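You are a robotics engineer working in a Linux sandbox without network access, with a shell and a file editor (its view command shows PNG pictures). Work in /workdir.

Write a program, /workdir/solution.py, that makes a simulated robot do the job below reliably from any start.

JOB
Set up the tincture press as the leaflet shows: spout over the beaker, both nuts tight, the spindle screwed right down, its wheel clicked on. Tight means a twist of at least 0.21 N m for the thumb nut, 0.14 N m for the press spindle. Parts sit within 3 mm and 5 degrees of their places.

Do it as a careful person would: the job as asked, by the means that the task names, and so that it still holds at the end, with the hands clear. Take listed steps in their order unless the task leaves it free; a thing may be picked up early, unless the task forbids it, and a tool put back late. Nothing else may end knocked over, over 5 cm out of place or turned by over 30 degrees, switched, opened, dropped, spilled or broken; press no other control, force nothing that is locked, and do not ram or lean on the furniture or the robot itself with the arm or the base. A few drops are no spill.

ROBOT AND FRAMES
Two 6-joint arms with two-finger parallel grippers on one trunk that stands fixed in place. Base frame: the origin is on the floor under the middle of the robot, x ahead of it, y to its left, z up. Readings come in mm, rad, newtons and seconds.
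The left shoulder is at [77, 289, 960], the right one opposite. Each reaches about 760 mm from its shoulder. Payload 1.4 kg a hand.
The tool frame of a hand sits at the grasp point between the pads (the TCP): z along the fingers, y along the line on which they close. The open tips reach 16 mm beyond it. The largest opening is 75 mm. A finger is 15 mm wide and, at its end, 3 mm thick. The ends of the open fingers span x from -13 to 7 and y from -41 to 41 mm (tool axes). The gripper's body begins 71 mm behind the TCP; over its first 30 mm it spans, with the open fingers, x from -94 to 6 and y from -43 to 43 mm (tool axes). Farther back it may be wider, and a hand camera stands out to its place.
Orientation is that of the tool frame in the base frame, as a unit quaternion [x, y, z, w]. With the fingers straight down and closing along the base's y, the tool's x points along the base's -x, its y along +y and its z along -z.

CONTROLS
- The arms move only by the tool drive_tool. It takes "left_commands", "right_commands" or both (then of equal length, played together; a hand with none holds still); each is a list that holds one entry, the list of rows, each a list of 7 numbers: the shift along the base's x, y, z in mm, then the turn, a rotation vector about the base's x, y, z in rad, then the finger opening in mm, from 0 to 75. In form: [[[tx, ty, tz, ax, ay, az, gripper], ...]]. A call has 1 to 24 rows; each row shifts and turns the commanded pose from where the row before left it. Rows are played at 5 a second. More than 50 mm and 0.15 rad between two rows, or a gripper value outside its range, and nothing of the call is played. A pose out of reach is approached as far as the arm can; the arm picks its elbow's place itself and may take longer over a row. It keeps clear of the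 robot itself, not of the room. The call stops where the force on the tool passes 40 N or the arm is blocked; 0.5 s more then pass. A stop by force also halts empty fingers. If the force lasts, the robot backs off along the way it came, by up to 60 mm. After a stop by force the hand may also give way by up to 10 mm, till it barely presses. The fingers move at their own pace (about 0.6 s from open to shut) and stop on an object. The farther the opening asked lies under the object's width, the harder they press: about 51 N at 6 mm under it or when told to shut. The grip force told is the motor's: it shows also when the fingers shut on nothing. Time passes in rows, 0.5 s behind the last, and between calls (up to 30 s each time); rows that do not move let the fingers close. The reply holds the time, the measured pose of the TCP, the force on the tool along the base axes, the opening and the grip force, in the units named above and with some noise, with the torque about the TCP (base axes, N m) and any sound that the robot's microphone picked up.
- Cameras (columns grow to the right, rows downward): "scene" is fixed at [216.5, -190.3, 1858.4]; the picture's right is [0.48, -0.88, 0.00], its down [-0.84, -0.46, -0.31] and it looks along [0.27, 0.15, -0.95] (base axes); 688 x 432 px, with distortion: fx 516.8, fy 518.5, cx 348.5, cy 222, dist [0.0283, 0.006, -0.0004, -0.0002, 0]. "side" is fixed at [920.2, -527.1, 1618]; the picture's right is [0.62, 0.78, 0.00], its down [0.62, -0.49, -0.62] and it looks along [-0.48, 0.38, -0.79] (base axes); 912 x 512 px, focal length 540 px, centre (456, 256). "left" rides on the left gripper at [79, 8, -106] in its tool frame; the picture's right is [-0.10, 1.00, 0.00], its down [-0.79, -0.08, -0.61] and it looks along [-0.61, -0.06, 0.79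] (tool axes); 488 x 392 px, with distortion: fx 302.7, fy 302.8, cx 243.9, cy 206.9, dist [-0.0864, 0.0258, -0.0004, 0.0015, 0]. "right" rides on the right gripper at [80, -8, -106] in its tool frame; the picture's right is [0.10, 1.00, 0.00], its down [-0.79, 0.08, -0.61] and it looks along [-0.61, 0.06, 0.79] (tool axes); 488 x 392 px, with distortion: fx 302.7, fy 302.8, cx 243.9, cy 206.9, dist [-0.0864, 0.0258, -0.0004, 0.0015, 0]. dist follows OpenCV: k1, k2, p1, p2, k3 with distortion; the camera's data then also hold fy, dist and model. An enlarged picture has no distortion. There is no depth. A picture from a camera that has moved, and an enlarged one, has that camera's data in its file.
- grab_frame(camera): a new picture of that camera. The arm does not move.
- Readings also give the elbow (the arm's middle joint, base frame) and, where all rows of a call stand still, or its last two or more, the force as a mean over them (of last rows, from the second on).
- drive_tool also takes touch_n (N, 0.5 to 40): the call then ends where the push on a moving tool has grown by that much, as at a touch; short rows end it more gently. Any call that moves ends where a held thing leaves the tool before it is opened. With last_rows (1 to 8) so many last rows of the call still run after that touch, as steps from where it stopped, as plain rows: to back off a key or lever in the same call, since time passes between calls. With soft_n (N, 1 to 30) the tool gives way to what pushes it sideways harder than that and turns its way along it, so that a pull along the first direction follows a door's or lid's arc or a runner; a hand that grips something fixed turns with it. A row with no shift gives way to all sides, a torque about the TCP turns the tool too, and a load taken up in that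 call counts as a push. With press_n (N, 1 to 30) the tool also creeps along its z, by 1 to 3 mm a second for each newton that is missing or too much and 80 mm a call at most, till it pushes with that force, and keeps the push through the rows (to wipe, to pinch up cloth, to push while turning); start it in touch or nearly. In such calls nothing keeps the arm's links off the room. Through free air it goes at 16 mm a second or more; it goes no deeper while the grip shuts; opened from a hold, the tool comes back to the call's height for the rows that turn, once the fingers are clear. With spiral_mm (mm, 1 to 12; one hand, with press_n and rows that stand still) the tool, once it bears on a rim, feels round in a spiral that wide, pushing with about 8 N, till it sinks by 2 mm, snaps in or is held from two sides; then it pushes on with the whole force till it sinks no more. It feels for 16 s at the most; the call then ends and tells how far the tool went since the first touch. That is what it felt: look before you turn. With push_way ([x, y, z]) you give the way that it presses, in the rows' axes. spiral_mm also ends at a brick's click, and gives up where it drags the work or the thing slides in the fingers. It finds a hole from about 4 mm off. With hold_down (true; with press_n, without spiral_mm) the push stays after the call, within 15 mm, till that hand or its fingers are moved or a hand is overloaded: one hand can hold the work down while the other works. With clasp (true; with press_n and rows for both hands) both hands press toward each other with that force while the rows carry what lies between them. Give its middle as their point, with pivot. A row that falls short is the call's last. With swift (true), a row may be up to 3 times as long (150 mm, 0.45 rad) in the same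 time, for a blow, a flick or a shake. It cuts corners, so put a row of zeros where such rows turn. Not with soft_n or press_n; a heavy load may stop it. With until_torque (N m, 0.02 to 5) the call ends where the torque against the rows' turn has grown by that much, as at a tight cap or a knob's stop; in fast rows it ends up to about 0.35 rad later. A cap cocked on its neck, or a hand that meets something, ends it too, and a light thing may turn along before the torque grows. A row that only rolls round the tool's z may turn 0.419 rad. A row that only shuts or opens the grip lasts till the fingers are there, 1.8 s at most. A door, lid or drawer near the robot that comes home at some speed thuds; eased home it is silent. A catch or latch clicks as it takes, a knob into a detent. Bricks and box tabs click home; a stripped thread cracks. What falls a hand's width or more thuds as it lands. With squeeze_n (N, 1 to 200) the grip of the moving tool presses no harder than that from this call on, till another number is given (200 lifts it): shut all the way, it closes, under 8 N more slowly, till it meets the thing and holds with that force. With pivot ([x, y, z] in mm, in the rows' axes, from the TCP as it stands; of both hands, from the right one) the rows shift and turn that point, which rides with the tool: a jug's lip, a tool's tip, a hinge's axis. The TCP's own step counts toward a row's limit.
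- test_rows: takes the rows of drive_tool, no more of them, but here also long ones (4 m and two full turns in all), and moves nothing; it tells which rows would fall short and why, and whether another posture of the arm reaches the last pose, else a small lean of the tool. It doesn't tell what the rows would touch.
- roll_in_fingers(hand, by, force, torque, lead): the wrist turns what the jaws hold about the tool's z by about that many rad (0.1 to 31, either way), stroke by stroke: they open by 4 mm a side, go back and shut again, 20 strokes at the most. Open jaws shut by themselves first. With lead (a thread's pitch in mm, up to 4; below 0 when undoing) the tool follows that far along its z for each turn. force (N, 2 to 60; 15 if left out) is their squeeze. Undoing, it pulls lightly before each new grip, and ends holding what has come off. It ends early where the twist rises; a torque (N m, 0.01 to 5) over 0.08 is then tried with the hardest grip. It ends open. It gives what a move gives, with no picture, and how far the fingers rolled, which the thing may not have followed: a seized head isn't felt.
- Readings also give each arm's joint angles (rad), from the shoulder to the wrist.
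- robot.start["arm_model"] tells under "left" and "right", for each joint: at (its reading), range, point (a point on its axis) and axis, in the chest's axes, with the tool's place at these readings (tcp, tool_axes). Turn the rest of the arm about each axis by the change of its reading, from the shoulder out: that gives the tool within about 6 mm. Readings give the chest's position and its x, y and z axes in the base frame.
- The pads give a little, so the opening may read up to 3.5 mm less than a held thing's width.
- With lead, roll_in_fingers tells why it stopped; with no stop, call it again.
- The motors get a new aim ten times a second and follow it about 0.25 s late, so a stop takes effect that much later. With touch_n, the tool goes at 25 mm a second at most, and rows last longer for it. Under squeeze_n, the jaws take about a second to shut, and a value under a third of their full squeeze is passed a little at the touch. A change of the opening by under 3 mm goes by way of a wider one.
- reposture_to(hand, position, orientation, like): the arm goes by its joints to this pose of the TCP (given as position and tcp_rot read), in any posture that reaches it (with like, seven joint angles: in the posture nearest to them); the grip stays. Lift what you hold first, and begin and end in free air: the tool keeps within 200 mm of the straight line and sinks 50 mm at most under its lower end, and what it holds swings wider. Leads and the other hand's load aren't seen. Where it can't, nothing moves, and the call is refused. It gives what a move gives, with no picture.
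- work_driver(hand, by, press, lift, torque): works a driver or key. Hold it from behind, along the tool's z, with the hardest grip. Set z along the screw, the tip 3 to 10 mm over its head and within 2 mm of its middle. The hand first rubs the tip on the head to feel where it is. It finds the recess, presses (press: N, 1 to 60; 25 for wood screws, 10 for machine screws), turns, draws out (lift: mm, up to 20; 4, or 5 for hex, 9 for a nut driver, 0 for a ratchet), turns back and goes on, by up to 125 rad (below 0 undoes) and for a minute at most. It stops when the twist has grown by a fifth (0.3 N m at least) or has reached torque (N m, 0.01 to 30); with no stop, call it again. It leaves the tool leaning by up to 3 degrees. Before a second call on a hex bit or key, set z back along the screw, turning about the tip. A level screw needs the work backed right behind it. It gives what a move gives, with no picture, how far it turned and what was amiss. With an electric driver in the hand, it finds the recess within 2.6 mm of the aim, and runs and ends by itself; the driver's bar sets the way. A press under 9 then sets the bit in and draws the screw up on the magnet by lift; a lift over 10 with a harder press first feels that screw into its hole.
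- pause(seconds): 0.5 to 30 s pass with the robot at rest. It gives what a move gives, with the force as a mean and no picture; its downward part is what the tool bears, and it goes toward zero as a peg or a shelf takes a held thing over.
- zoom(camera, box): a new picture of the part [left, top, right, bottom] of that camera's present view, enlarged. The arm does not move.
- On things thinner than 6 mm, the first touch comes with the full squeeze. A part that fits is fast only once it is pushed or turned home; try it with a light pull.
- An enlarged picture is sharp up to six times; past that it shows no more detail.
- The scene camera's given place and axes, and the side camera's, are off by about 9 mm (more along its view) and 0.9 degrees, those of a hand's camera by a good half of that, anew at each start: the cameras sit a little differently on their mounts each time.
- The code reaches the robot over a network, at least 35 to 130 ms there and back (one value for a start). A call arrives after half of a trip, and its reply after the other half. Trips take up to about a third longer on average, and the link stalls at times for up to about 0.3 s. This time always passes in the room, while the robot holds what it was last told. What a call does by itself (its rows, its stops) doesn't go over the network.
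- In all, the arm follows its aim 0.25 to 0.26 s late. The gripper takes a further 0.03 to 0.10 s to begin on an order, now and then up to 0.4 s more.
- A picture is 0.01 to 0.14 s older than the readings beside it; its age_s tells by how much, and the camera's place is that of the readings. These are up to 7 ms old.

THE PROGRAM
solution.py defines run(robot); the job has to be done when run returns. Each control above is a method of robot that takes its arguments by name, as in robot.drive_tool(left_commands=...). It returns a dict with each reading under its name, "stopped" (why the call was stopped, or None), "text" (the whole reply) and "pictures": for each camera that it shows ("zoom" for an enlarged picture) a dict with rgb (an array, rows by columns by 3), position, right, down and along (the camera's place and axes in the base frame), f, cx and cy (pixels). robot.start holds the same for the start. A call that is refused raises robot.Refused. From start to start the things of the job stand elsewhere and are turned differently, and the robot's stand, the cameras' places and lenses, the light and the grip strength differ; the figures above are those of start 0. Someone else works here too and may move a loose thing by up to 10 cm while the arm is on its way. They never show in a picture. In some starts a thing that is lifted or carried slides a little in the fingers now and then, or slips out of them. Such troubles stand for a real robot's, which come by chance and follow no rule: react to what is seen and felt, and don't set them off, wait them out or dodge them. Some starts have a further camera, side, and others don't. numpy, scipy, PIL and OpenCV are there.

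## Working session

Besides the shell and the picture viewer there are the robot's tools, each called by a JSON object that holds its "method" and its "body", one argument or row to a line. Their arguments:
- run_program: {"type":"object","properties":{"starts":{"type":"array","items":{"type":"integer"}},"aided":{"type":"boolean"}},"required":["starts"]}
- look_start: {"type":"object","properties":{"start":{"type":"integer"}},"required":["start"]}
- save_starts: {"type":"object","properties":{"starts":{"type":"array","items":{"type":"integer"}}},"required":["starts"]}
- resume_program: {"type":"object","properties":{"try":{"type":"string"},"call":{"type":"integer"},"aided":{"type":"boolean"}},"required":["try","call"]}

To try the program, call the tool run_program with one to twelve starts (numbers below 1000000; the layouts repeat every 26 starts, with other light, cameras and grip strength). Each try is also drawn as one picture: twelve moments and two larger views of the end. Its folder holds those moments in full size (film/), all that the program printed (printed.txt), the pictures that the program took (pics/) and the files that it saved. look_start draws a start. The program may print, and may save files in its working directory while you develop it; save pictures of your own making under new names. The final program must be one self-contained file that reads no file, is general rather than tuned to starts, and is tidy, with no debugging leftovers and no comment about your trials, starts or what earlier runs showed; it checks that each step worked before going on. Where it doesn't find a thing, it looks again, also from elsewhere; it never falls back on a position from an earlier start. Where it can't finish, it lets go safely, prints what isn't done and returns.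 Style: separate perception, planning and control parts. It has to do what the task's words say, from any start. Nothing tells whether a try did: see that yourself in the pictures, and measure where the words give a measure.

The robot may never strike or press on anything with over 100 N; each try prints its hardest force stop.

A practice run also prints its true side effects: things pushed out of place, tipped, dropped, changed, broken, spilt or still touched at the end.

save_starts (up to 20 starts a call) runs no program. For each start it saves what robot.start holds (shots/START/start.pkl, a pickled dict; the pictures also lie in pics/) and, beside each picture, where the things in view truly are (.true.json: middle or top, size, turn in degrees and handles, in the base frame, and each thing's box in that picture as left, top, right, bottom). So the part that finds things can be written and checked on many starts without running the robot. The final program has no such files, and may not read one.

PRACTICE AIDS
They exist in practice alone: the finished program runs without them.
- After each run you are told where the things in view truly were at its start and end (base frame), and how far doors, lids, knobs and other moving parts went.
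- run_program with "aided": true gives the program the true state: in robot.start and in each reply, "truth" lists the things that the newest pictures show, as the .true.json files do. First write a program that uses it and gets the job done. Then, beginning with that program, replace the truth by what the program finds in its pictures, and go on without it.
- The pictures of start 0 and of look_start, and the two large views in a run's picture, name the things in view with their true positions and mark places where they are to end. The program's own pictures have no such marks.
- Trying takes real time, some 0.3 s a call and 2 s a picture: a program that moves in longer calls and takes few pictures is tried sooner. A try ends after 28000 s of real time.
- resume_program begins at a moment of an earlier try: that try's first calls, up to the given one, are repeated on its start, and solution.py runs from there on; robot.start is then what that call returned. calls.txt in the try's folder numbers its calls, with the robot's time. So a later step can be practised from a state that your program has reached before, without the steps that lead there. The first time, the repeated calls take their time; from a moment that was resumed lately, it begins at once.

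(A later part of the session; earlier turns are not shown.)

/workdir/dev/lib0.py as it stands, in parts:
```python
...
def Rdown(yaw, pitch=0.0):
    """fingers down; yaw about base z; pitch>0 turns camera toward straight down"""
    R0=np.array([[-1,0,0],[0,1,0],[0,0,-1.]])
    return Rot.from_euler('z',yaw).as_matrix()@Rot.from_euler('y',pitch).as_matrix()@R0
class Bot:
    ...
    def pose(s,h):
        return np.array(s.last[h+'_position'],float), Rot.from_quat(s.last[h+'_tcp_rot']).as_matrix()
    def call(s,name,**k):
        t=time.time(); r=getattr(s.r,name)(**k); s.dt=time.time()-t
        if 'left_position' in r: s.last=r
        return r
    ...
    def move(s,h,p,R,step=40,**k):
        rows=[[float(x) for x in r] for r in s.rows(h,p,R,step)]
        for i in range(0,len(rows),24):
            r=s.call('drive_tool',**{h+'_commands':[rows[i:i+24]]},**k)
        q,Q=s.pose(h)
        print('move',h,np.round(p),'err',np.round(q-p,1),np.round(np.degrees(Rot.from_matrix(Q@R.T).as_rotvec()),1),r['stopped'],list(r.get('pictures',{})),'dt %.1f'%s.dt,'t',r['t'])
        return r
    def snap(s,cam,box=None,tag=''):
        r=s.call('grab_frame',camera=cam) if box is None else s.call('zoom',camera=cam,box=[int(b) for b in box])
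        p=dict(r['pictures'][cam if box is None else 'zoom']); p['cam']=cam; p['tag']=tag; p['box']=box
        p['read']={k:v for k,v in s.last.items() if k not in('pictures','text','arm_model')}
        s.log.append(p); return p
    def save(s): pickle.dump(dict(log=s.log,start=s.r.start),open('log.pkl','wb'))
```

{"method": "run_program", "body": {
  "starts": [0]
}}

```text
start 0: the program ran to its end; ended at 10 s after 25 calls; force stops 0; side effects: none; picture: runs/004_start0/film.png
truly, at the start (base frame, mm): press base middle [539.0, -7.0, 834.0], turned -81.0 degrees; porcelain beaker middle [294.0, 305.0, 769.0], turned 46.0 degrees; little strainer middle [571.0, 294.0, 759.0], turned -75.0 degrees; drip pan middle [574.0, 420.0, 759.0], turned 69.0 degrees; punched basket middle [393.0, 8.0, 768.0], turned -167.0 degrees; herb pouch middle [307.0, 40.0, 762.0], turned -19.0 degrees; wooden ram middle [460.0, 193.0, 765.0], turned 66.0 degrees; spacer sleeve middle [559.0, -184.0, 769.0], turned -33.0 degrees; spacer sleeve middle [318.0, -116.0, 769.0], turned 149.0 degrees; cross bar middle [517.0, -487.0, 750.0], turned 1.0 degrees; thumb nut middle [437.0, -191.0, 748.0], turned -14.0 degrees; thumb nut middle [275.0, -275.0, 748.0], turned 96.0 degrees; press spindle middle [513.0, -366.0, 781.0], turned 101.0 degrees; hand wheel middle [344.0, -336.0, 760.0], turned -17.0 degrees; basket parts board middle [444.0, 309.0, 752.0], turned -90.0 degrees; screw parts board middle [465.0, -345.0, 756.0], turned -90.0 degrees
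truly, at the end (base frame, mm): press base middle [539.0, -7.0, 834.0], turned -81.0 degrees; porcelain beaker middle [294.0, 305.0, 769.0], turned 46.0 degrees; little strainer middle [571.0, 294.0, 759.0], turned -75.0 degrees; drip pan middle [574.0, 420.0, 759.0], turned 69.0 degrees; punched basket middle [393.0, 8.0, 768.0], turned -167.0 degrees; herb pouch middle [307.0, 40.0, 762.0], turned -19.0 degrees; wooden ram middle [460.0, 193.0, 765.0], turned 66.0 degrees; spacer sleeve middle [559.0, -184.0, 769.0], turned -33.0 degrees; spacer sleeve middle [318.0, -116.0, 769.0], turned 149.0 degrees; cross bar middle [517.0, -487.0, 750.0], turned 1.0 degrees; thumb nut middle [437.0, -191.0, 748.0], turned -14.0 degrees; thumb nut middle [275.0, -275.0, 748.0], turned 96.0 degrees; press spindle middle [513.0, -366.0, 781.0], turned 101.0 degrees; hand wheel middle [344.0, -336.0, 760.0], turned -17.0 degrees; basket parts board middle [444.0, 309.0, 752.0], turned -90.0 degrees; screw parts board middle [465.0, -345.0, 756.0], turned -90.0 degrees
ong': array([ 0.6186, -0.0736, -0.7823]), 'f': 281.4, 'cx': 245.1, 'cy': 206.7, 'age_s': 0.052, 'cam': 'left', 'tag': '', 'box': [0, 0, 488, 392]} (392, 488, 3)
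move left [ 430    0 1010] err [-90.7  98.3   2.5] [ -0.9 -17.8  -0.1] None [] dt 0.6 t 4.4
move left [ 430    0 1010] err [-89.5  97.4   1.6] [ -0.8 -17.6   0. ] None [] dt 0.5 t 5.2
{'position': array([ 259.5,  107. , 1118.1]), 'right': array([ 0.1001,  0.9949, -0.0124]), 'down': array([ 0.7802, -0.0708,  0.6215]), 'along': array([ 0.6174, -0.0719, -0.7833]), 'f': 281.4, 'cx': 245.1, 'cy': 206.7, 'age_s': 0.037, 'cam': 'left', 'tag': '', 'box': [0, 0, 488, 392]} (392, 488, 3)
move left [ 480    0 1000] err [-138.3   96.6   10.3] [ -0.9 -34.7   0.2] None [] dt 0.6 t 6.0
move left [ 480    0 1000] err [-137.4   96.4    9.4] [ -0.9 -34.6   0.3] None [] dt 0.6 t 6.8
{'position': array([ 262.3,  105.8, 1116.2]), 'right': array([ 0.0976,  0.9951, -0.0136]), 'down': array([ 0.7843, -0.0685,  0.6166]), 'along': array([ 0.6126, -0.0709, -0.7872]), 'f': 281.4, 'cx': 245.1, 'cy': 206.7, 'age_s': 0.042, 'cam': 'left', 'tag': '', 'box': [0, 0, 488, 392]} (392, 488, 3)
move left [ 480   80 1010] err [-135.9   16.    -1.7] [ -9.5 -15.3  56.6] None [] dt 0.6 t 7.7
move left [ 480   80 1010] err [-133.7   15.5   -3.2] [ -9.5 -15.3  55.7] None [] dt 0.7 t 8.4
{'position': array([ 266.3,  106.4, 1114.1]), 'right': array([ 0.1195,  0.9927, -0.0133]), 'down': array([ 0.7835, -0.0861,  0.6154]), 'along': array([ 0.6098, -0.0839, -0.7881]), 'f': 281.4, 'cx': 245.1, 'cy': 206.7, 'age_s': 0.037, 'cam': 'left', 'tag': '', 'box': [0, 0, 488, 392]} (392, 488, 3)
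move left [ 480  -80 1010] err [-132.6  174.1   -4.4] [  5.1 -16.8 -40.9] None [] dt 0.7 t 9.3
move left [ 480  -80 1010] err [-131.7  171.7   -4.7] [  4.8 -16.9 -40.3] None [] dt 0.7 t 10.2
{'position': array([ 268.8,  102.5, 1112.3]), 'right': array([ 0.109 ,  0.9939, -0.0172]), 'down': array([ 0.7853, -0.0755,  0.6145]), 'along': array([ 0.6094, -0.0806, -0.7887]), 'f': 281.4, 'cx': 245.1, 'cy': 206.7, 'age_s': 0.032, 'cam': 'left', 'tag': '', 'box': [0, 0, 488, 392]} (392, 488, 3)
{'stopped': None, 'text': 'left hand would fall short: row 1, 2 (row 1: joint 4 at its end (1 is at the shoulder); short by 291.0 mm and 0.0 rad; no clear posture reaches the last pose from here)', 'left hand would fall short': 'row 1, 2 (row 1: joint 4 at its end (1 is at the shoulder); short by 291.0 mm and 0.0 rad; no clear posture reaches the last pose from here)', 'pictures': {}}
```

```bash
cd /workdir; ls runs; head -c 3000 runs/004_start0/printed.txt; cat runs/004_start0/calls.txt | head -12 | cut -c1-400
```

```text
001_start0
004_start0
/workdir/runs/004_start0 ['.link', 'solution.py', 'printed.txt', 'pics'] True 2
move right [ 250 -450 1100] err [ -1.6 -19.8 -65.7] [-1.1  0.1 27.7] None [] dt 0.7 t 1.0
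t: 1.0
left_position: [312.0, 114.7, 977.5]
left_tcp_rot: [0.002, 1.0, -0.005, 0.0]
left_contact_force: [0.4, 0.1, 0.7]
left_moment: [0.01, 0.02, -0.05]
left_gripper_width: 74.7
left_finger_force: 0.0
left_joint angles: [0.555, 0.291, 0.0, 1.499, 1.346, 1.562, 0.552]
left_elbow: [139.0, 246.9, 1212.4]
right_position: [248.4, -469.8, 1034.3]
right_tcp_rot: [0.058, 0.998, -0.009, 0.002]
right_contact_force: [-5.3, 3.8, -4.1]
right_moment: [-0.04, -0.09, -0.02]
right_gripper_width: 75.0
right_finger_force: 0.0
right_joint angles: [-0.639, 0.077, 0.0, 1.527, 1.524, 1.583, -0.522]
right_elbow: [92.2, -323.5, 1223.7]
right hand out of reach, approached as far as the arm can: row 2 (row 2: joint 4 at its end (1 is at the shoulder); short by 18.0 mm and 0.122 rad)
right joints allow a turn about the tool's z of: [2.793, -1.571]
chest position: [-0.2, 0.0, 960.0]
chest axes: [[1.0, 0.0, 0.0], [0.0, 1.0, 0.0], [0.0, 0.0, 1.0]]
dict_keys(['stopped', 'text', 't', 'left_position', 'left_tcp_rot', 'left_contact_force', 'left_moment', 'left_gripper_width', 'left_finger_force', 'left_joint angles', 'left_elbow', 'right_position', 'right_tcp_rot', 'right_contact_force', 'right_moment', 'right_gripper_width', 'right_finger_force', 'right_joint angles', 'right_elbow', 'right hand out of reach, approached as far as the arm can', "right joints allow a turn about the tool's z of", 'chest position', 'chest axes', 'pictures'])
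move left [ 350  100 1050] err [-20.6   6.5 -34.4] [-0.7 -0.1 -0.3] None [] dt 0.6 t 2.0
1.3287737369537354 t: 2.0
left_position: [329.4, 106.5, 1015.6]
left_tcp_rot: [0.003, 1.0, -0.006, 0.001]
left_contact_force: [-6.3, 3.1, -3.7]
left_moment: [-0.02, -0.08, 0.05]
left_gripper_width: 74.7
left_finger_force: 0.1
left_joint angles: [0.55, 0.387, 0.0, 1.218, 1.529, 1.562, 0.545]
left_elbow: [166.4, 240.9, 1205.4]
left hand out of reach, approached as far as the arm can: row 2 (row 2: joint 4 at its end (1 is at the shoulder); short by 11.0 mm and 0.0 rad)
right_position: [248.6, -470.0, 1034.7]
right_tcp_rot: [0.059, 0.998, -0.009, 0.003]
right_contact_force: [-2.7, 1.5, -4.2]
right_moment: [-0.01, -0.04, 0.01]
right_gripper_width: 75.0
right_finger_force: 0.0
right_joint angles: [-0.641, 0.077, 0.0, 1.525, 1.524, 1.581, -0.522]
right_elbow: [92.2, -323.5, 1223.7]
left joints allow a turn about the tool's z of: [0.349, -1.396]
chest position: [-0.2, 0.0, 960.0]
chest axes: [[1.0, 0.0, 0.0], [0.0, 1.0, 0.0], [0.0, 0.0, 1.0]] {'position': array([ 249.3,  115.7, 1123. ]), 'right': array([ 0.1025,  0.9947, -0.0106]), 'down': array([ 0.7842, -0.0743,  0.6161]), 'along': array([ 0.612 , -0.0714, -0.7876]), 'f': 302.7, 'cx': 243.9, 'cy': 206.9, 'fy': 302.8, 'dist': array([-0.0864,  0.0258, -0.0004,  0.0015,  0.    ]), 'model': 'radial', 'age_s': 0.023, 'cam': 'left', 'tag': '', 'box': Non1 1.0 s drive_tool
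2 2.0 s drive_tool
3 2.0 s grab_frame
4 2.8 s drive_tool
5 3.5 s drive_tool
6 3.6 s grab_frame
7 3.7 s zoom
8 4.4 s drive_tool
9 5.2 s drive_tool
10 5.2 s grab_frame
11 5.3 s zoom
12 6.0 s drive_tool
```

```bash
cd /workdir; cat > dev/kin0.py <<'EOF'
import numpy as np,pickle
from scipy.spatial.transform import Rotation as Rot
st=pickle.load(open('/workdir/shots/0/start.pkl','rb'))
def zero(m):
    at=np.array(m['at']); P=np.array(m['point'],float); A=np.array(m['axis'],float)
    R=np.eye(3); t=np.zeros(3); Ps=[];As=[]
    for i in [0,1,3,4,5,6]:
        a=A[i]/np.linalg.norm(A[i])
        Ps.append(R@P[i]+t); As.append(R@a)
        Ri=Rot.from_rotvec(-a*at[i]).as_matrix()
        t=R@(P[i]-Ri@P[i])+t; R=R@Ri
    return np.array(Ps),np.array(As),R@np.array(m['tcp'])+t,R@np.array(m['tool_axes']).T
if __name__=='__main__':
  np.set_printoptions(precision=3,suppress=True)
  for s in (0,5):
    st=pickle.load(open(f'/workdir/shots/{s}/start.pkl','rb'))
    for h in ('left','right'):
        P,A,p,R=zero(st['arm_model'][h]); print(h); print(np.hstack([P,A])); print(p); print(R.round(3).tolist())
EOF
python3 dev/kin0.py
```

```text
left
[[ 60.    300.    -40.9     0.      0.     -1.   ]
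 [ 80.034 299.963   0.      0.      1.      0.   ]
 [ 79.998 299.929 263.962   0.      1.     -0.   ]
 [ 19.929 300.013 508.973   0.      1.     -0.   ]
 [-19.528 300.009 582.953  -1.      0.     -0.   ]
 [ 19.992 264.687 582.963   0.      1.     -0.   ]]
[ 63.971 133.641 582.935]
[[1.0, 0.0, -0.0], [0.0, 0.0, -1.0], [-0.0, 1.0, 0.0]]
right
[[  60.    -300.     -40.9      0.       0.       1.   ]
 [  79.94  -299.979    0.       0.       1.       0.   ]
 [  80.001 -300.017  263.986    0.       1.       0.   ]
 [  19.972 -299.943  509.038    0.       1.       0.   ]
 [ -19.476 -299.994  583.078    1.      -0.      -0.   ]
 [  20.049 -264.729  583.102    0.       1.      -0.   ]]
[  63.98  -133.729  583.102]
[[1.0, -0.0, 0.0], [-0.0, -0.0, 1.0], [-0.0, -1.0, -0.0]]
left
[[ 60.    300.    -40.9     0.      0.     -1.   ]
 [ 79.997 299.985   0.     -0.      1.      0.   ]
 [ 80.037 299.985 264.002  -0.      1.     -0.   ]
 [ 20.03  299.97  508.967  -0.      1.      0.   ]
 [-19.468 299.946 582.97   -1.     -0.     -0.   ]
 [ 20.002 264.643 582.999  -0.      1.      0.   ]]
[ 64.007 133.655 583.098]
[[1.0, -0.0, 0.0], [0.0, -0.0, -1.0], [0.0, 1.0, -0.0]]
right
[[  60.    -300.     -40.9      0.       0.       1.   ]
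 [  79.961 -300.008    0.       0.       1.       0.   ]
 [  79.982 -299.977  263.983    0.       1.       0.   ]
 [  19.956 -300.007  508.985    0.       1.      -0.   ]
 [ -19.578 -300.044  582.947    1.      -0.      -0.   ]
 [  19.899 -264.7    582.898    0.       1.       0.   ]]
[  63.89  -133.66   582.881]
[[1.0, 0.0, 0.0], [0.0, 0.0, 1.0], [-0.0, -1.0, 0.0]]
```

```bash
cd /workdir; cat >> dev/lib0.py <<'EOF'
def proj(c,P):
    P=np.atleast_2d(P)-c['position']; x=P@c['right']/(P@c['along']); y=P@c['down']/(P@c['along'])
    if 'dist' in c:
        k=c['dist']; r2=x*x+y*y; g=1+k[0]*r2+k[1]*r2*r2
        x,y=x*g+2*k[2]*x*y+k[3]*(r2+2*x*x), y*g+k[2]*(r2+2*y*y)+2*k[3]*x*y
    return np.c_[c['f']*x+c['cx'],c.get('fy',c['f'])*y+c['cy']]
def zoombox(c,P,rad,maxz=6):
    h,w=c['rgb'].shape[:2]; u=proj(c,P)[0]; d=(np.array(P)-c['position'])@c['along']
    hh=max(rad*c['f']/d,h/2/maxz); ww=hh*w/h
    u=np.clip(u,[ww,hh],[w-ww,h-hh])
    return [u[0]-ww,u[1]-hh,u[0]+ww,u[1]+hh]
EOF
cat dev/lib0.py > solution.py; cat >> solution.py <<'EOF'
def run(robot):
    b=Bot(robot)
    for cam in ('side',):
        c=robot.start['pictures'][cam]
        for t in robot.start['truth']:
            if 'board' in t['name']: continue
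            b.snap(cam,zoombox(c,t['centre'],max(t['size'])*0.7),t['name'])
    c=robot.start['pictures']['side']
    for h in ('left','right'):
        b.snap('side',zoombox(c,np.array(robot.start[h+'_position'])+[0,0,80],160),h)
    b.save()
EOF
```

```text
(no output)
```

{"method": "run_program", "body": {
  "starts": [1],
  "aided": true
}}

```text
start 1: the program ran to its end; ended at 2 s after 16 calls; force stops 0; side effects: none; picture: runs/005_start1/film.png
truly, at the start (base frame, mm): press base middle [314.0, 43.0, 834.0], turned -83.0 degrees; porcelain beaker middle [360.0, 198.0, 769.0], turned -25.0 degrees; little strainer middle [293.0, -99.0, 751.0], turned -165.0 degrees; drip pan middle [497.0, 83.0, 751.0], turned -68.0 degrees; punched basket middle [300.0, 411.0, 776.0], turned -38.0 degrees; herb pouch middle [661.0, 271.0, 762.0], turned 147.0 degrees; wooden ram middle [440.0, 228.0, 765.0], turned -147.0 degrees; spacer sleeve middle [525.0, -300.0, 777.0], turned 72.0 degrees; spacer sleeve middle [454.0, -437.0, 769.0], turned 147.0 degrees; cross bar middle [468.0, -112.0, 750.0], turned -2.0 degrees; thumb nut middle [266.0, -217.0, 756.0], turned -41.0 degrees; thumb nut middle [368.0, -283.0, 756.0], turned 99.0 degrees; press spindle middle [547.0, -416.0, 781.0], turned 165.0 degrees; hand wheel middle [257.0, -351.0, 760.0], turned -80.0 degrees; screw parts board middle [411.0, -290.0, 756.0], turned -91.0 degrees; basket parts board middle [421.0, 321.0, 752.0], turned -90.0 degrees
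truly, at the end (base frame, mm): press base middle [314.0, 43.0, 834.0], turned -83.0 degrees; porcelain beaker middle [360.0, 198.0, 769.0], turned -25.0 degrees; little strainer middle [293.0, -99.0, 751.0], turned -165.0 degrees; drip pan middle [497.0, 83.0, 751.0], turned -68.0 degrees; punched basket middle [300.0, 411.0, 776.0], turned -38.0 degrees; herb pouch middle [661.0, 271.0, 762.0], turned 147.0 degrees; wooden ram middle [440.0, 228.0, 765.0], turned -147.0 degrees; spacer sleeve middle [525.0, -300.0, 777.0], turned 72.0 degrees; spacer sleeve middle [454.0, -437.0, 769.0], turned 147.0 degrees; cross bar middle [468.0, -112.0, 750.0], turned -2.0 degrees; thumb nut middle [266.0, -217.0, 756.0], turned -41.0 degrees; thumb nut middle [368.0, -283.0, 756.0], turned 99.0 degrees; press spindle middle [547.0, -416.0, 781.0], turned 165.0 degrees; hand wheel middle [257.0, -351.0, 760.0], turned -80.0 degrees; screw parts board middle [411.0, -290.0, 756.0], turned -91.0 degrees; basket parts board middle [421.0, 321.0, 752.0], turned -90.0 degrees
```

```bash
cd /workdir; cat > dev/mont.py <<'EOF'
import sys,pickle,numpy as np,cv2
def mont(ims,cols,w,path='/tmp/m.png',labels=None):
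    h=max(int(round(i.shape[0]*w/i.shape[1])) for i in ims)
    rows=-(-len(ims)//cols); M=np.zeros((rows*h,cols*w,3),np.uint8)
    for k,i in enumerate(ims):
        if i.ndim==2: i=np.dstack([i]*3)
        hh=int(round(i.shape[0]*w/i.shape[1])); j=cv2.resize(np.ascontiguousarray(i),(w,hh),interpolation=cv2.INTER_AREA if w<i.shape[1] else cv2.INTER_CUBIC)
        if labels: cv2.putText(j,str(labels[k]),(3,14),cv2.FONT_HERSHEY_SIMPLEX,0.45,(0,255,255),1)
        M[k//cols*h:k//cols*h+hh,k%cols*w:(k%cols+1)*w]=j
    cv2.imwrite(path,M[...,::-1])
if __name__=='__main__':
    L=pickle.load(open(sys.argv[1]+'/log.pkl','rb'))['log']
    idx=eval(sys.argv[2]); mont([L[i]['rgb'] for i in idx],int(sys.argv[3]),int(sys.argv[4]),labels=[f"{i} {L[i]['tag']}" for i in idx])
EOF
python3 - <<'EOF'
import sys; sys.path.insert(0,'/workdir/dev')
from mont import *
L=pickle.load(open('/workdir/runs/005_start1/log.pkl','rb'))['log']
mont([L[i]['rgb'][:,200:712] for i in [0,1,2,3,4,5,6,7,9,10,12,13]],4,380,'/tmp/m.png')
mont([L[i]['rgb'] for i in [14,15]],2,700,'/tmp/m2.png')
EOF
```

```text
(no output)
```

View /tmp/m.png

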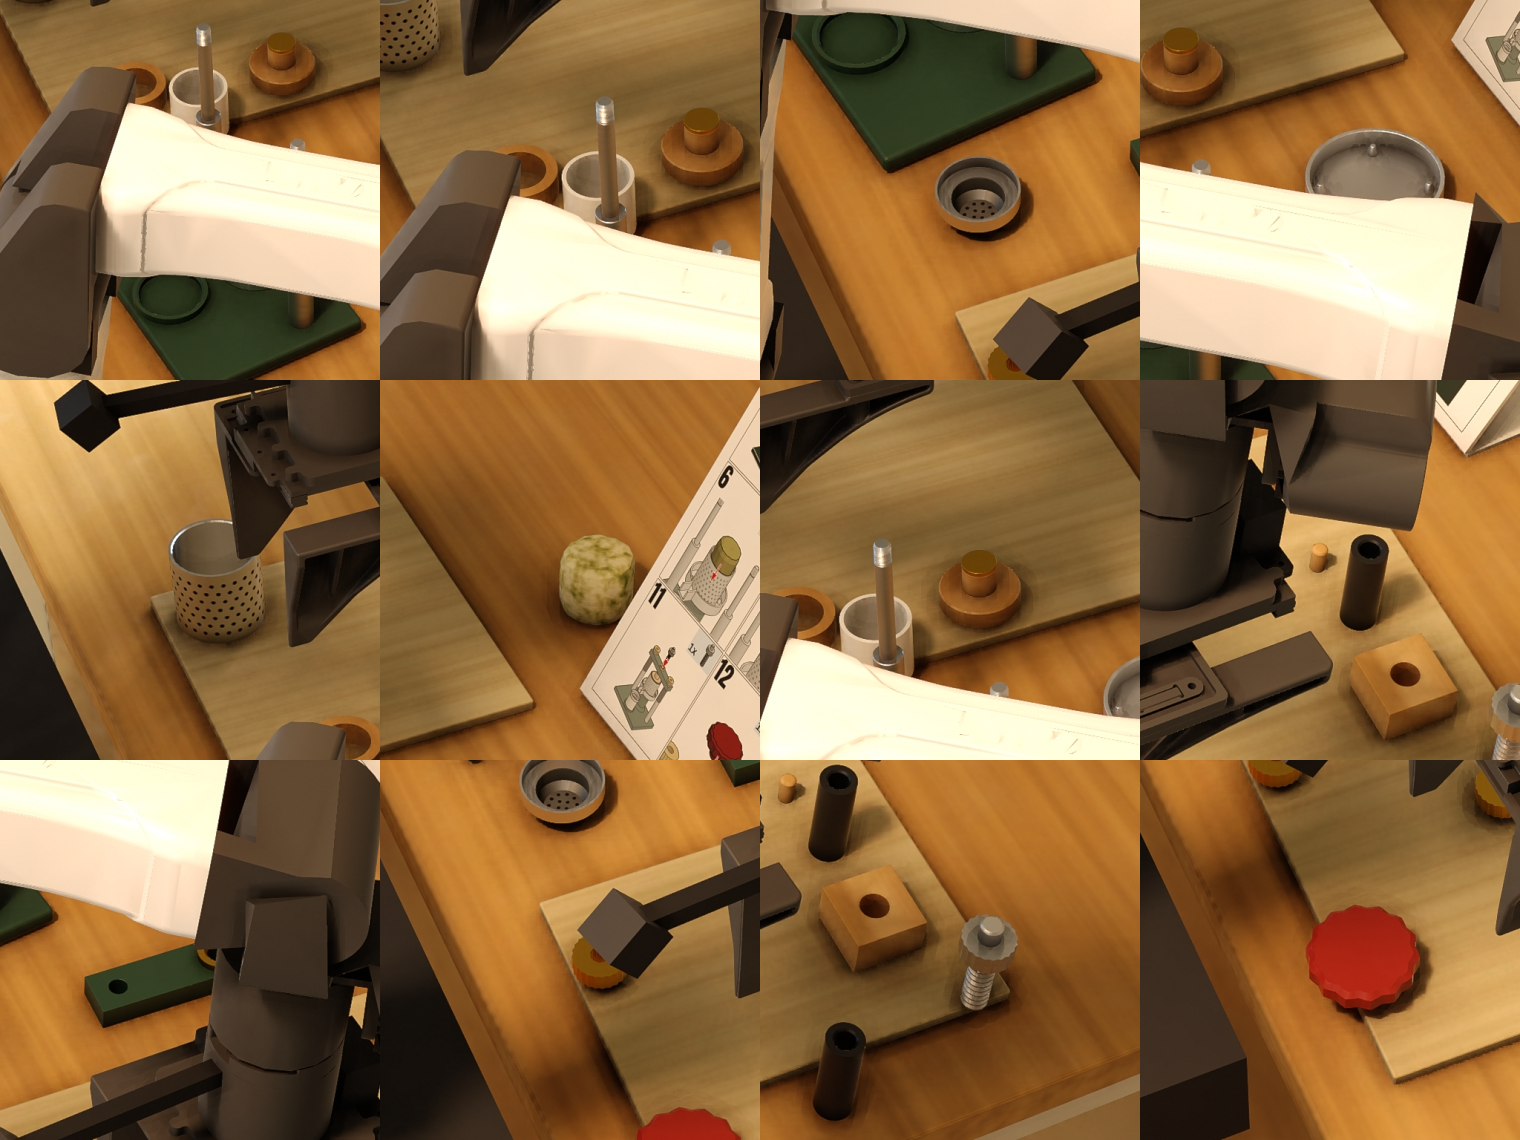

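View /tmp/m2.png

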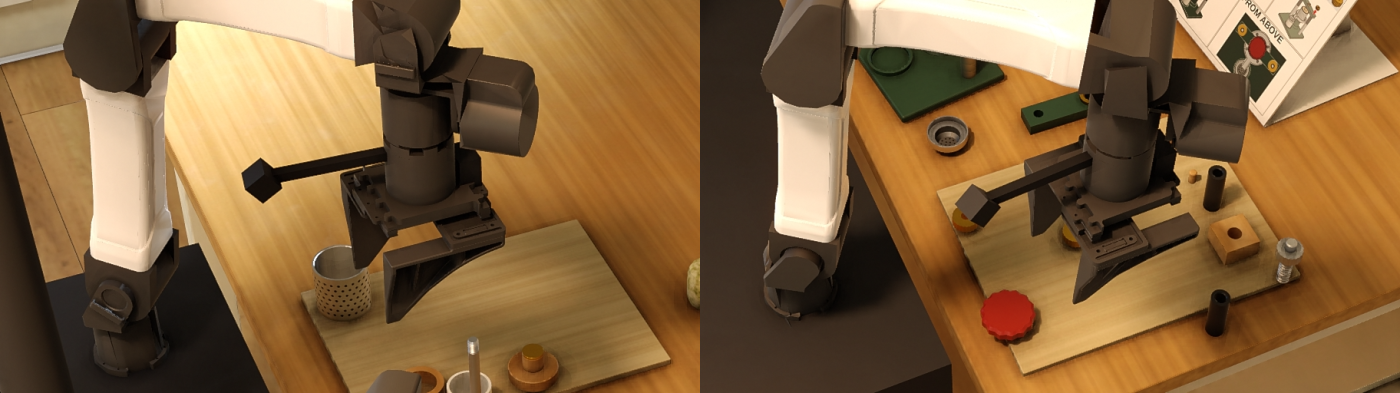

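```bash
cd /workdir; cat >> dev/lib0.py <<'EOF'
SG={'left':-1,'right':1}
LIM=np.array([[-2.583,3.019],[-1.536,2.059],[0.035,3.054],[-1.536,1.536],[0.035,3.107],[-2.059,2.059]])
L1,L2,DL=264.,np.hypot(60,245),np.arctan2(60,245)
def Rx(a): c,s=np.cos(a),np.sin(a); return np.array([[1,0,0],[0,c,-s],[0,s,c]])
def Ry(a): c,s=np.cos(a),np.sin(a); return np.array([[c,0,s],[0,1,0],[-s,0,c]])
def Rz(a): c,s=np.cos(a),np.sin(a); return np.array([[c,-s,0],[s,c,0],[0,0,1]])
def ik(h,p,R):
    s=SG[h]; W=np.array(p)-166.3*R[:,2]-44*R[:,0]-[60,-300*s,960]
    az=np.arctan2(W[1],W[0]); Q=Rz(-az)@R; z=Q[:,2]
    q5=np.arccos(np.clip(s*z[1],-1,1)); phi=np.arctan2(z[0],z[2])%(2*np.pi)
    x=(Ry(phi)@Rx(s*q5)).T@Q[:,0]; q6=np.arctan2(-x[2],x[0])
    r=np.hypot(W[0],W[1])-20-74*np.sin(phi); zz=W[2]-74*np.cos(phi)
    c=(r*r+zz*zz-L1*L1-L2*L2)/(2*L1*L2)
    if abs(c)>1: return None
    e=np.arccos(c); q2=np.arctan2(r,zz)-np.arctan2(L2*np.sin(e),L1+L2*c); q3=e+DL
    return np.array([s*az,q2,q3,phi-q2-q3,q5,q6])
def margin(h,p,R):
    q=ik(h,p,R)
    return -1 if q is None else min((q-LIM[:,0]).min(),(LIM[:,1]-q).min())
def fk(h,q):
    s=SG[h]; R=Rz(s*q[0]); p=np.array([60,-300*s,960.])+R@[20,0,0]
    R=R@Ry(q[1]); p=p+R@[0,0,264]; R=R@Ry(q[2]); p=p+R@[-60,0,245]; R=R@Ry(q[3]); p=p+R@[0,0,74]
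    R=R@Rx(s*q[4])@Ry(q[5])@np.array([[1,0,0],[0,0,s],[0,-s,0]])
    return p+R@[44,0,166.3],R
def q6(a): return np.array(a)[[0,1,3,4,5,6]]
def lookpose(h,T,yaw,pitch,dist,ang=0.33):
    R=Rdown(yaw,pitch); cam=np.array([79,-8*SG[h],-106.])
    return np.array(T)-R@(cam+dist*np.array([-np.sin(ang),0,np.cos(ang)])),R
def azim(h,p): return np.arctan2(p[1]+300*SG[h],p[0]-60)
EOF
cat dev/lib0.py > solution.py; cat >> solution.py <<'EOF'
def run(robot):
    b=Bot(robot)
    for h in SG: print(ik(h,*b.pose(h)),q6(b.last[h+'_joint angles']), fk(h,q6(b.last[h+'_joint angles']))[0]-b.pose(h)[0])
    base=[t for t in robot.start['truth'] if t['name']=='press base'][0]; T=np.array(base['centre']); T[2]=790
    park={'left':([150,560,1000],Rdown(1.2)),'right':([150,-560,1000],Rdown(-1.2))}
    for h in SG: b.move(h,*park[h])
    for cam in('scene','side'):
        c=robot.start['pictures'][cam]; b.snap(cam,zoombox(c,T+[0,0,30],125),'base'); b.snap(cam)
    # command semantics
    h='left'
    for d in ([0,0,0],[0,0,0],[1,0,0],[1,0,0],[1,0,0],[1,0,0],[5,0,0],[-5,0,0],[0,0,-3],[0,0,-3],[0,0,3],[0,0,3],[0,3,0],[0,-3,0]):
        p0=b.pose(h)[0]; r=b.call('drive_tool',left_commands=[[[*d,0,0,0,75]]]); print(d,np.round(b.pose(h)[0]-p0,1),r['left_contact_force'],r['t'])
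    rng=np.random.default_rng(0)
    for h in SG:
        n=0
        while n<12:
            p,R=lookpose(h,T,azim(h,T)+rng.uniform(-1.7,1.7),rng.uniform(-.45,.2),rng.uniform(270,340))
            if margin(h,p,R)<0.05 or p[2]<975 or (R@[-94,0,-71]+p)[2]<975: continue
            b.move(h,p,R); b.snap(h,None,'base'); n+=1
        b.move(h,*park[h])
    b.save()
EOF
```

```text
(no output)
```

{"method": "run_program", "body": {
  "starts": [1],
  "aided": true
}}

```text
start 1: the program ran to its end; ended at 91 s after 70 calls; force stops 0; side effects: none; picture: runs/006_start1/film.png
truly, at the start (base frame, mm): press base middle [314.0, 43.0, 834.0], turned -83.0 degrees; porcelain beaker middle [360.0, 198.0, 769.0], turned -25.0 degrees; little strainer middle [293.0, -99.0, 751.0], turned -165.0 degrees; drip pan middle [497.0, 83.0, 751.0], turned -68.0 degrees; punched basket middle [300.0, 411.0, 776.0], turned -38.0 degrees; herb pouch middle [661.0, 271.0, 762.0], turned 147.0 degrees; wooden ram middle [440.0, 228.0, 765.0], turned -147.0 degrees; spacer sleeve middle [525.0, -300.0, 777.0], turned 72.0 degrees; spacer sleeve middle [454.0, -437.0, 769.0], turned 147.0 degrees; cross bar middle [468.0, -112.0, 750.0], turned -2.0 degrees; thumb nut middle [266.0, -217.0, 756.0], turned -41.0 degrees; thumb nut middle [368.0, -283.0, 756.0], turned 99.0 degrees; press spindle middle [547.0, -416.0, 781.0], turned 165.0 degrees; hand wheel middle [257.0, -351.0, 760.0], turned -80.0 degrees; screw parts board middle [411.0, -290.0, 756.0], turned -91.0 degrees; basket parts board middle [421.0, 321.0, 752.0], turned -90.0 degrees
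truly, at the end (base frame, mm): press base middle [314.0, 43.0, 834.0], turned -83.0 degrees; porcelain beaker middle [360.0, 198.0, 769.0], turned -25.0 degrees; little strainer middle [293.0, -99.0, 751.0], turned -165.0 degrees; drip pan middle [497.0, 83.0, 751.0], turned -68.0 degrees; punched basket middle [300.0, 411.0, 776.0], turned -38.0 degrees; herb pouch middle [661.0, 271.0, 762.0], turned 147.0 degrees; wooden ram middle [440.0, 228.0, 765.0], turned -147.0 degrees; spacer sleeve middle [525.0, -300.0, 777.0], turned 72.0 degrees; spacer sleeve middle [454.0, -437.0, 769.0], turned 147.0 degrees; cross bar middle [468.0, -112.0, 750.0], turned -2.0 degrees; thumb nut middle [266.0, -217.0, 756.0], turned -41.0 degrees; thumb nut middle [368.0, -283.0, 756.0], turned 99.0 degrees; press spindle middle [547.0, -416.0, 781.0], turned 165.0 degrees; hand wheel middle [257.0, -351.0, 760.0], turned -80.0 degrees; basket parts board middle [421.0, 321.0, 752.0], turned -90.0 degrees; screw parts board middle [411.0, -290.0, 756.0], turned -91.0 degrees
1.1, 0.9, 2.8] 14.3
[0, 0, 3] [-0.4 -0.7  0.4] [-0.4, -2.5, -1.6] 15.1
[0, 0, 3] [ 0.3 -0.5  1.9] [-0.6, -3.8, -3.1] 15.9
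[0, 3, 0] [-0.4  2.8  1. ] [-1.7, -7.4, -4.1] 16.7
[0, -3, 0] [0.5 0.2 0. ] [0.5, 1.9, 0.7] 17.5
move left [ 318.   57. 1002.] err [-82.8 268.4   1.1] [  2.7   1.9 -80.6] None [] dt 1.8 t 20.1
move left [296.  43. 976.] err [-5.8  0.4 -1.4] [-0.1 -0.8  1. ] None [] dt 3.6 t 25.4
move left [306.  46. 976.] err [ 2.5 -2.1 -4.6] [ 0.1  0.4 -0.1] None [] dt 1.7 t 28.5
move left [319.  70. 982.] err [-0.9 -0.8  0.9] [ 0.6 -0.6 -0.4] None [] dt 0.8 t 29.6
move left [243.  64. 995.] err [ 0.4 -0.5  0.1] [ 0.2 -0.2 -0.7] None [] dt 2.4 t 33.0
move left [304.  20. 982.] err [-3.3  2.5  2.6] [ 0.7 -0.6 -0.3] None [] dt 2.1 t 35.7
move left [312.  54. 993.] err [ -6.1 -20.5  -6.7] [ -4.3  -4.4 110.2] None [] dt 1.5 t 38.4
move left [328.  80. 999.] err [-0.1 -1.4 -3.8] [ 0.3 -0.4 -0.6] None [] dt 2.1 t 42.1
move left [ 286.   75. 1004.] err [-0.8 -0.1 -0.7] [ 0.   0.5 -0.4] None [] dt 1.5 t 44.6
move left [278.  -0. 983.] err [2. 3. 4.] [0.8 0.1 0.5] None [] dt 2.5 t 48.3
move left [275.  71. 988.] err [-0.9 -2.1 -2.3] [ 0.5 -0.2  0.1] None [] dt 1.6 t 51.4
move left [298.  56. 987.] err [-0.2  1.9  2.2] [-0.7 -0.3  0.5] None [] dt 1.0 t 52.7
move left [ 150  560 1000] err [ 0.4 -1.8 -1.3] [-0.3 -0.  -1.3] None [] dt 3.0 t 57.0
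move right [276.  -9. 994.] err [-0.9 -4.5 -1.9] [ 0.6 -0.3 -0.9] None [] dt 2.9 t 61.2
move right [319. -11. 996.] err [-0.1  1.3  1.3] [-0.3 -0.5  0.2] None [] dt 1.1 t 63.1
move right [250.  24. 995.] err [ 2.1  1.1 -3. ] [-0.   0.8  0.7] None [] dt 1.7 t 66.0
move right [335. -17. 986.] err [-1.7 -1.4  2.8] [ 0.6 -0.1 -0.6] None [] dt 2.0 t 69.3
move right [232.  27. 981.] err [ 2.9  1.7 -3.2] [0.7 0.4 0.4] None [] dt 2.1 t 73.2
move right [249. -46. 976.] err [-1.7 -1.1  1.8] [-0.6 -0.4 -0.4] None [] dt 1.1 t 75.1
move right [273.  12. 987.] err [-0.5 -1.7  1.6] [ 1.5 -0.1  0.4] None [] dt 0.7 t 76.4
move right [310. -34. 977.] err [ 0.4  2.1 -3.6] [-1.4 -0.4 -0.8] None [] dt 1.1 t 78.6
move right [310.  -1. 991.] err [-0.8 -2.3  2.7] [ 1.4 -0.1  0.4] None [] dt 0.7 t 79.7
move right [272. -45. 983.] err [-0.1  3.2 -2.5] [-1.3  0.7  0.7] None [] dt 0.9 t 81.2
move right [231.  -2. 982.] err [ 1.1 -2.9  2.3] [ 1.  -0.5 -0.5] None [] dt 1.0 t 82.9
move right [307.   4. 986.] err [-3.   1.1  0.3] [ 0.  -0.9 -0.1] None [] dt 1.3 t 85.4
move right [ 150 -560 1000] err [ 3.1 -0.1 -1.8] [ 0.3 -0.6  0.5] None [] dt 3.2 t 90.6
```

```bash
cd /workdir; d=$(ls -d runs/* | tail -1); echo $d; cat $d/printed.txt | cut -c1-200 | head -34; python3 dev/mont.py $d "[0,2]" 2 760; cp /tmp/m.png /tmp/m2.png;  python3 dev/mont.py $d "[4,5,6,7,16,17,18,19]" 4 380
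```

```text
runs/006_start1
[0.68719743 0.14181489 1.46741856 1.52602313 1.56305984 0.68522194] [0.686 0.141 1.468 1.525 1.562 0.686] [0.1813997  0.0105243  0.07866599]
[-0.61622311  0.07981085  1.57232834  1.47810681  1.57992043 -0.61427488] [-0.616  0.08   1.571  1.48   1.58  -0.614] [-0.11418591  0.14697093  0.30681735]
move left [ 150  560 1000] err [-0.4 -5.8  0.7] [-0.   0.3 -0.5] None [] dt 1.9 t 3.0
move right [ 150 -560 1000] err [ 0.3  4.  -0.4] [0.3 0.2 0.7] None [] dt 1.4 t 5.6
[0, 0, 0] [-0.1  0.1  0. ] [-0.9, -4.6, -2.8] 6.9
[0, 0, 0] [0.  0.  0.1] [-1.2, -3.8, -2.9] 7.7
[1, 0, 0] [ 0.7  0.4 -1.1] [-0.8, -2.3, -1.4] 8.6
[1, 0, 0] [0.2 1.3 0.2] [-1.4, -3.6, -2.7] 9.5
[1, 0, 0] [0.4 0.3 0. ] [-0.2, -5.2, -2.1] 10.3
[1, 0, 0] [0.4 1.2 1. ] [-2.3, -4.1, -2.7] 11.1
[5, 0, 0] [ 3.9 -0.1 -0.6] [-2.9, -2.9, -2.1] 11.9
[-5, 0, 0] [-1.8  0.7  0.2] [-2.3, -5.9, -3.0] 12.7
[0, 0, -3] [-0.2  1.1  0. ] [1.2, -0.6, 1.5] 13.5
[0, 0, -3] [ 0.4  0.3 -2.8] [1.1, 0.9, 2.8] 14.3
[0, 0, 3] [-0.4 -0.7  0.4] [-0.4, -2.5, -1.6] 15.1
[0, 0, 3] [ 0.3 -0.5  1.9] [-0.6, -3.8, -3.1] 15.9
[0, 3, 0] [-0.4  2.8  1. ] [-1.7, -7.4, -4.1] 16.7
[0, -3, 0] [0.5 0.2 0. ] [0.5, 1.9, 0.7] 17.5
move left [ 318.   57. 1002.] err [-82.8 268.4   1.1] [  2.7   1.9 -80.6] None [] dt 1.8 t 20.1
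move left [296.  43. 976.] err [-5.8  0.4 -1.4] [-0.1 -0.8  1. ] None [] dt 3.6 t 25.4
move left [306.  46. 976.] err [ 2.5 -2.1 -4.6] [ 0.1  0.4 -0.1] None [] dt 1.7 t 28.5
move left [319.  70. 982.] err [-0.9 -0.8  0.9] [ 0.6 -0.6 -0.4] None [] dt 0.8 t 29.6
move left [243.  64. 995.] err [ 0.4 -0.5  0.1] [ 0.2 -0.2 -0.7] None [] dt 2.4 t 33.0
move left [304.  20. 982.] err [-3.3  2.5  2.6] [ 0.7 -0.6 -0.3] None [] dt 2.1 t 35.7
move left [312.  54. 993.] err [ -6.1 -20.5  -6.7] [ -4.3  -4.4 110.2] None [] dt 1.5 t 38.4
move left [328.  80. 999.] err [-0.1 -1.4 -3.8] [ 0.3 -0.4 -0.6] None [] dt 2.1 t 42.1
move left [ 286.   75. 1004.] err [-0.8 -0.1 -0.7] [ 0.   0.5 -0.4] None [] dt 1.5 t 44.6
move left [278.  -0. 983.] err [2. 3. 4.] [0.8 0.1 0.5] None [] dt 2.5 t 48.3
move left [275.  71. 988.] err [-0.9 -2.1 -2.3] [ 0.5 -0.2  0.1] None [] dt 1.6 t 51.4
move left [298.  56. 987.] err [-0.2  1.9  2.2] [-0.7 -0.3  0.5] None [] dt 1.0 t 52.7
move left [ 150  560 1000] err [ 0.4 -1.8 -1.3] [-0.3 -0.  -1.3] None [] dt 3.0 t 57.0
move right [276.  -9. 994.] err [-0.9 -4.5 -1.9] [ 0.6 -0.3 -0.9] None [] dt 2.9 t 61.2
move right [319. -11. 996.] err [-0.1  1.3  1.3] [-0.3 -0.5  0.2] None [] dt 1.1 t 63.1
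move right [250.  24. 995.] err [ 2.1  1.1 -3. ] [-0.   0.8  0.7] None [] dt 1.7 t 66.0
```

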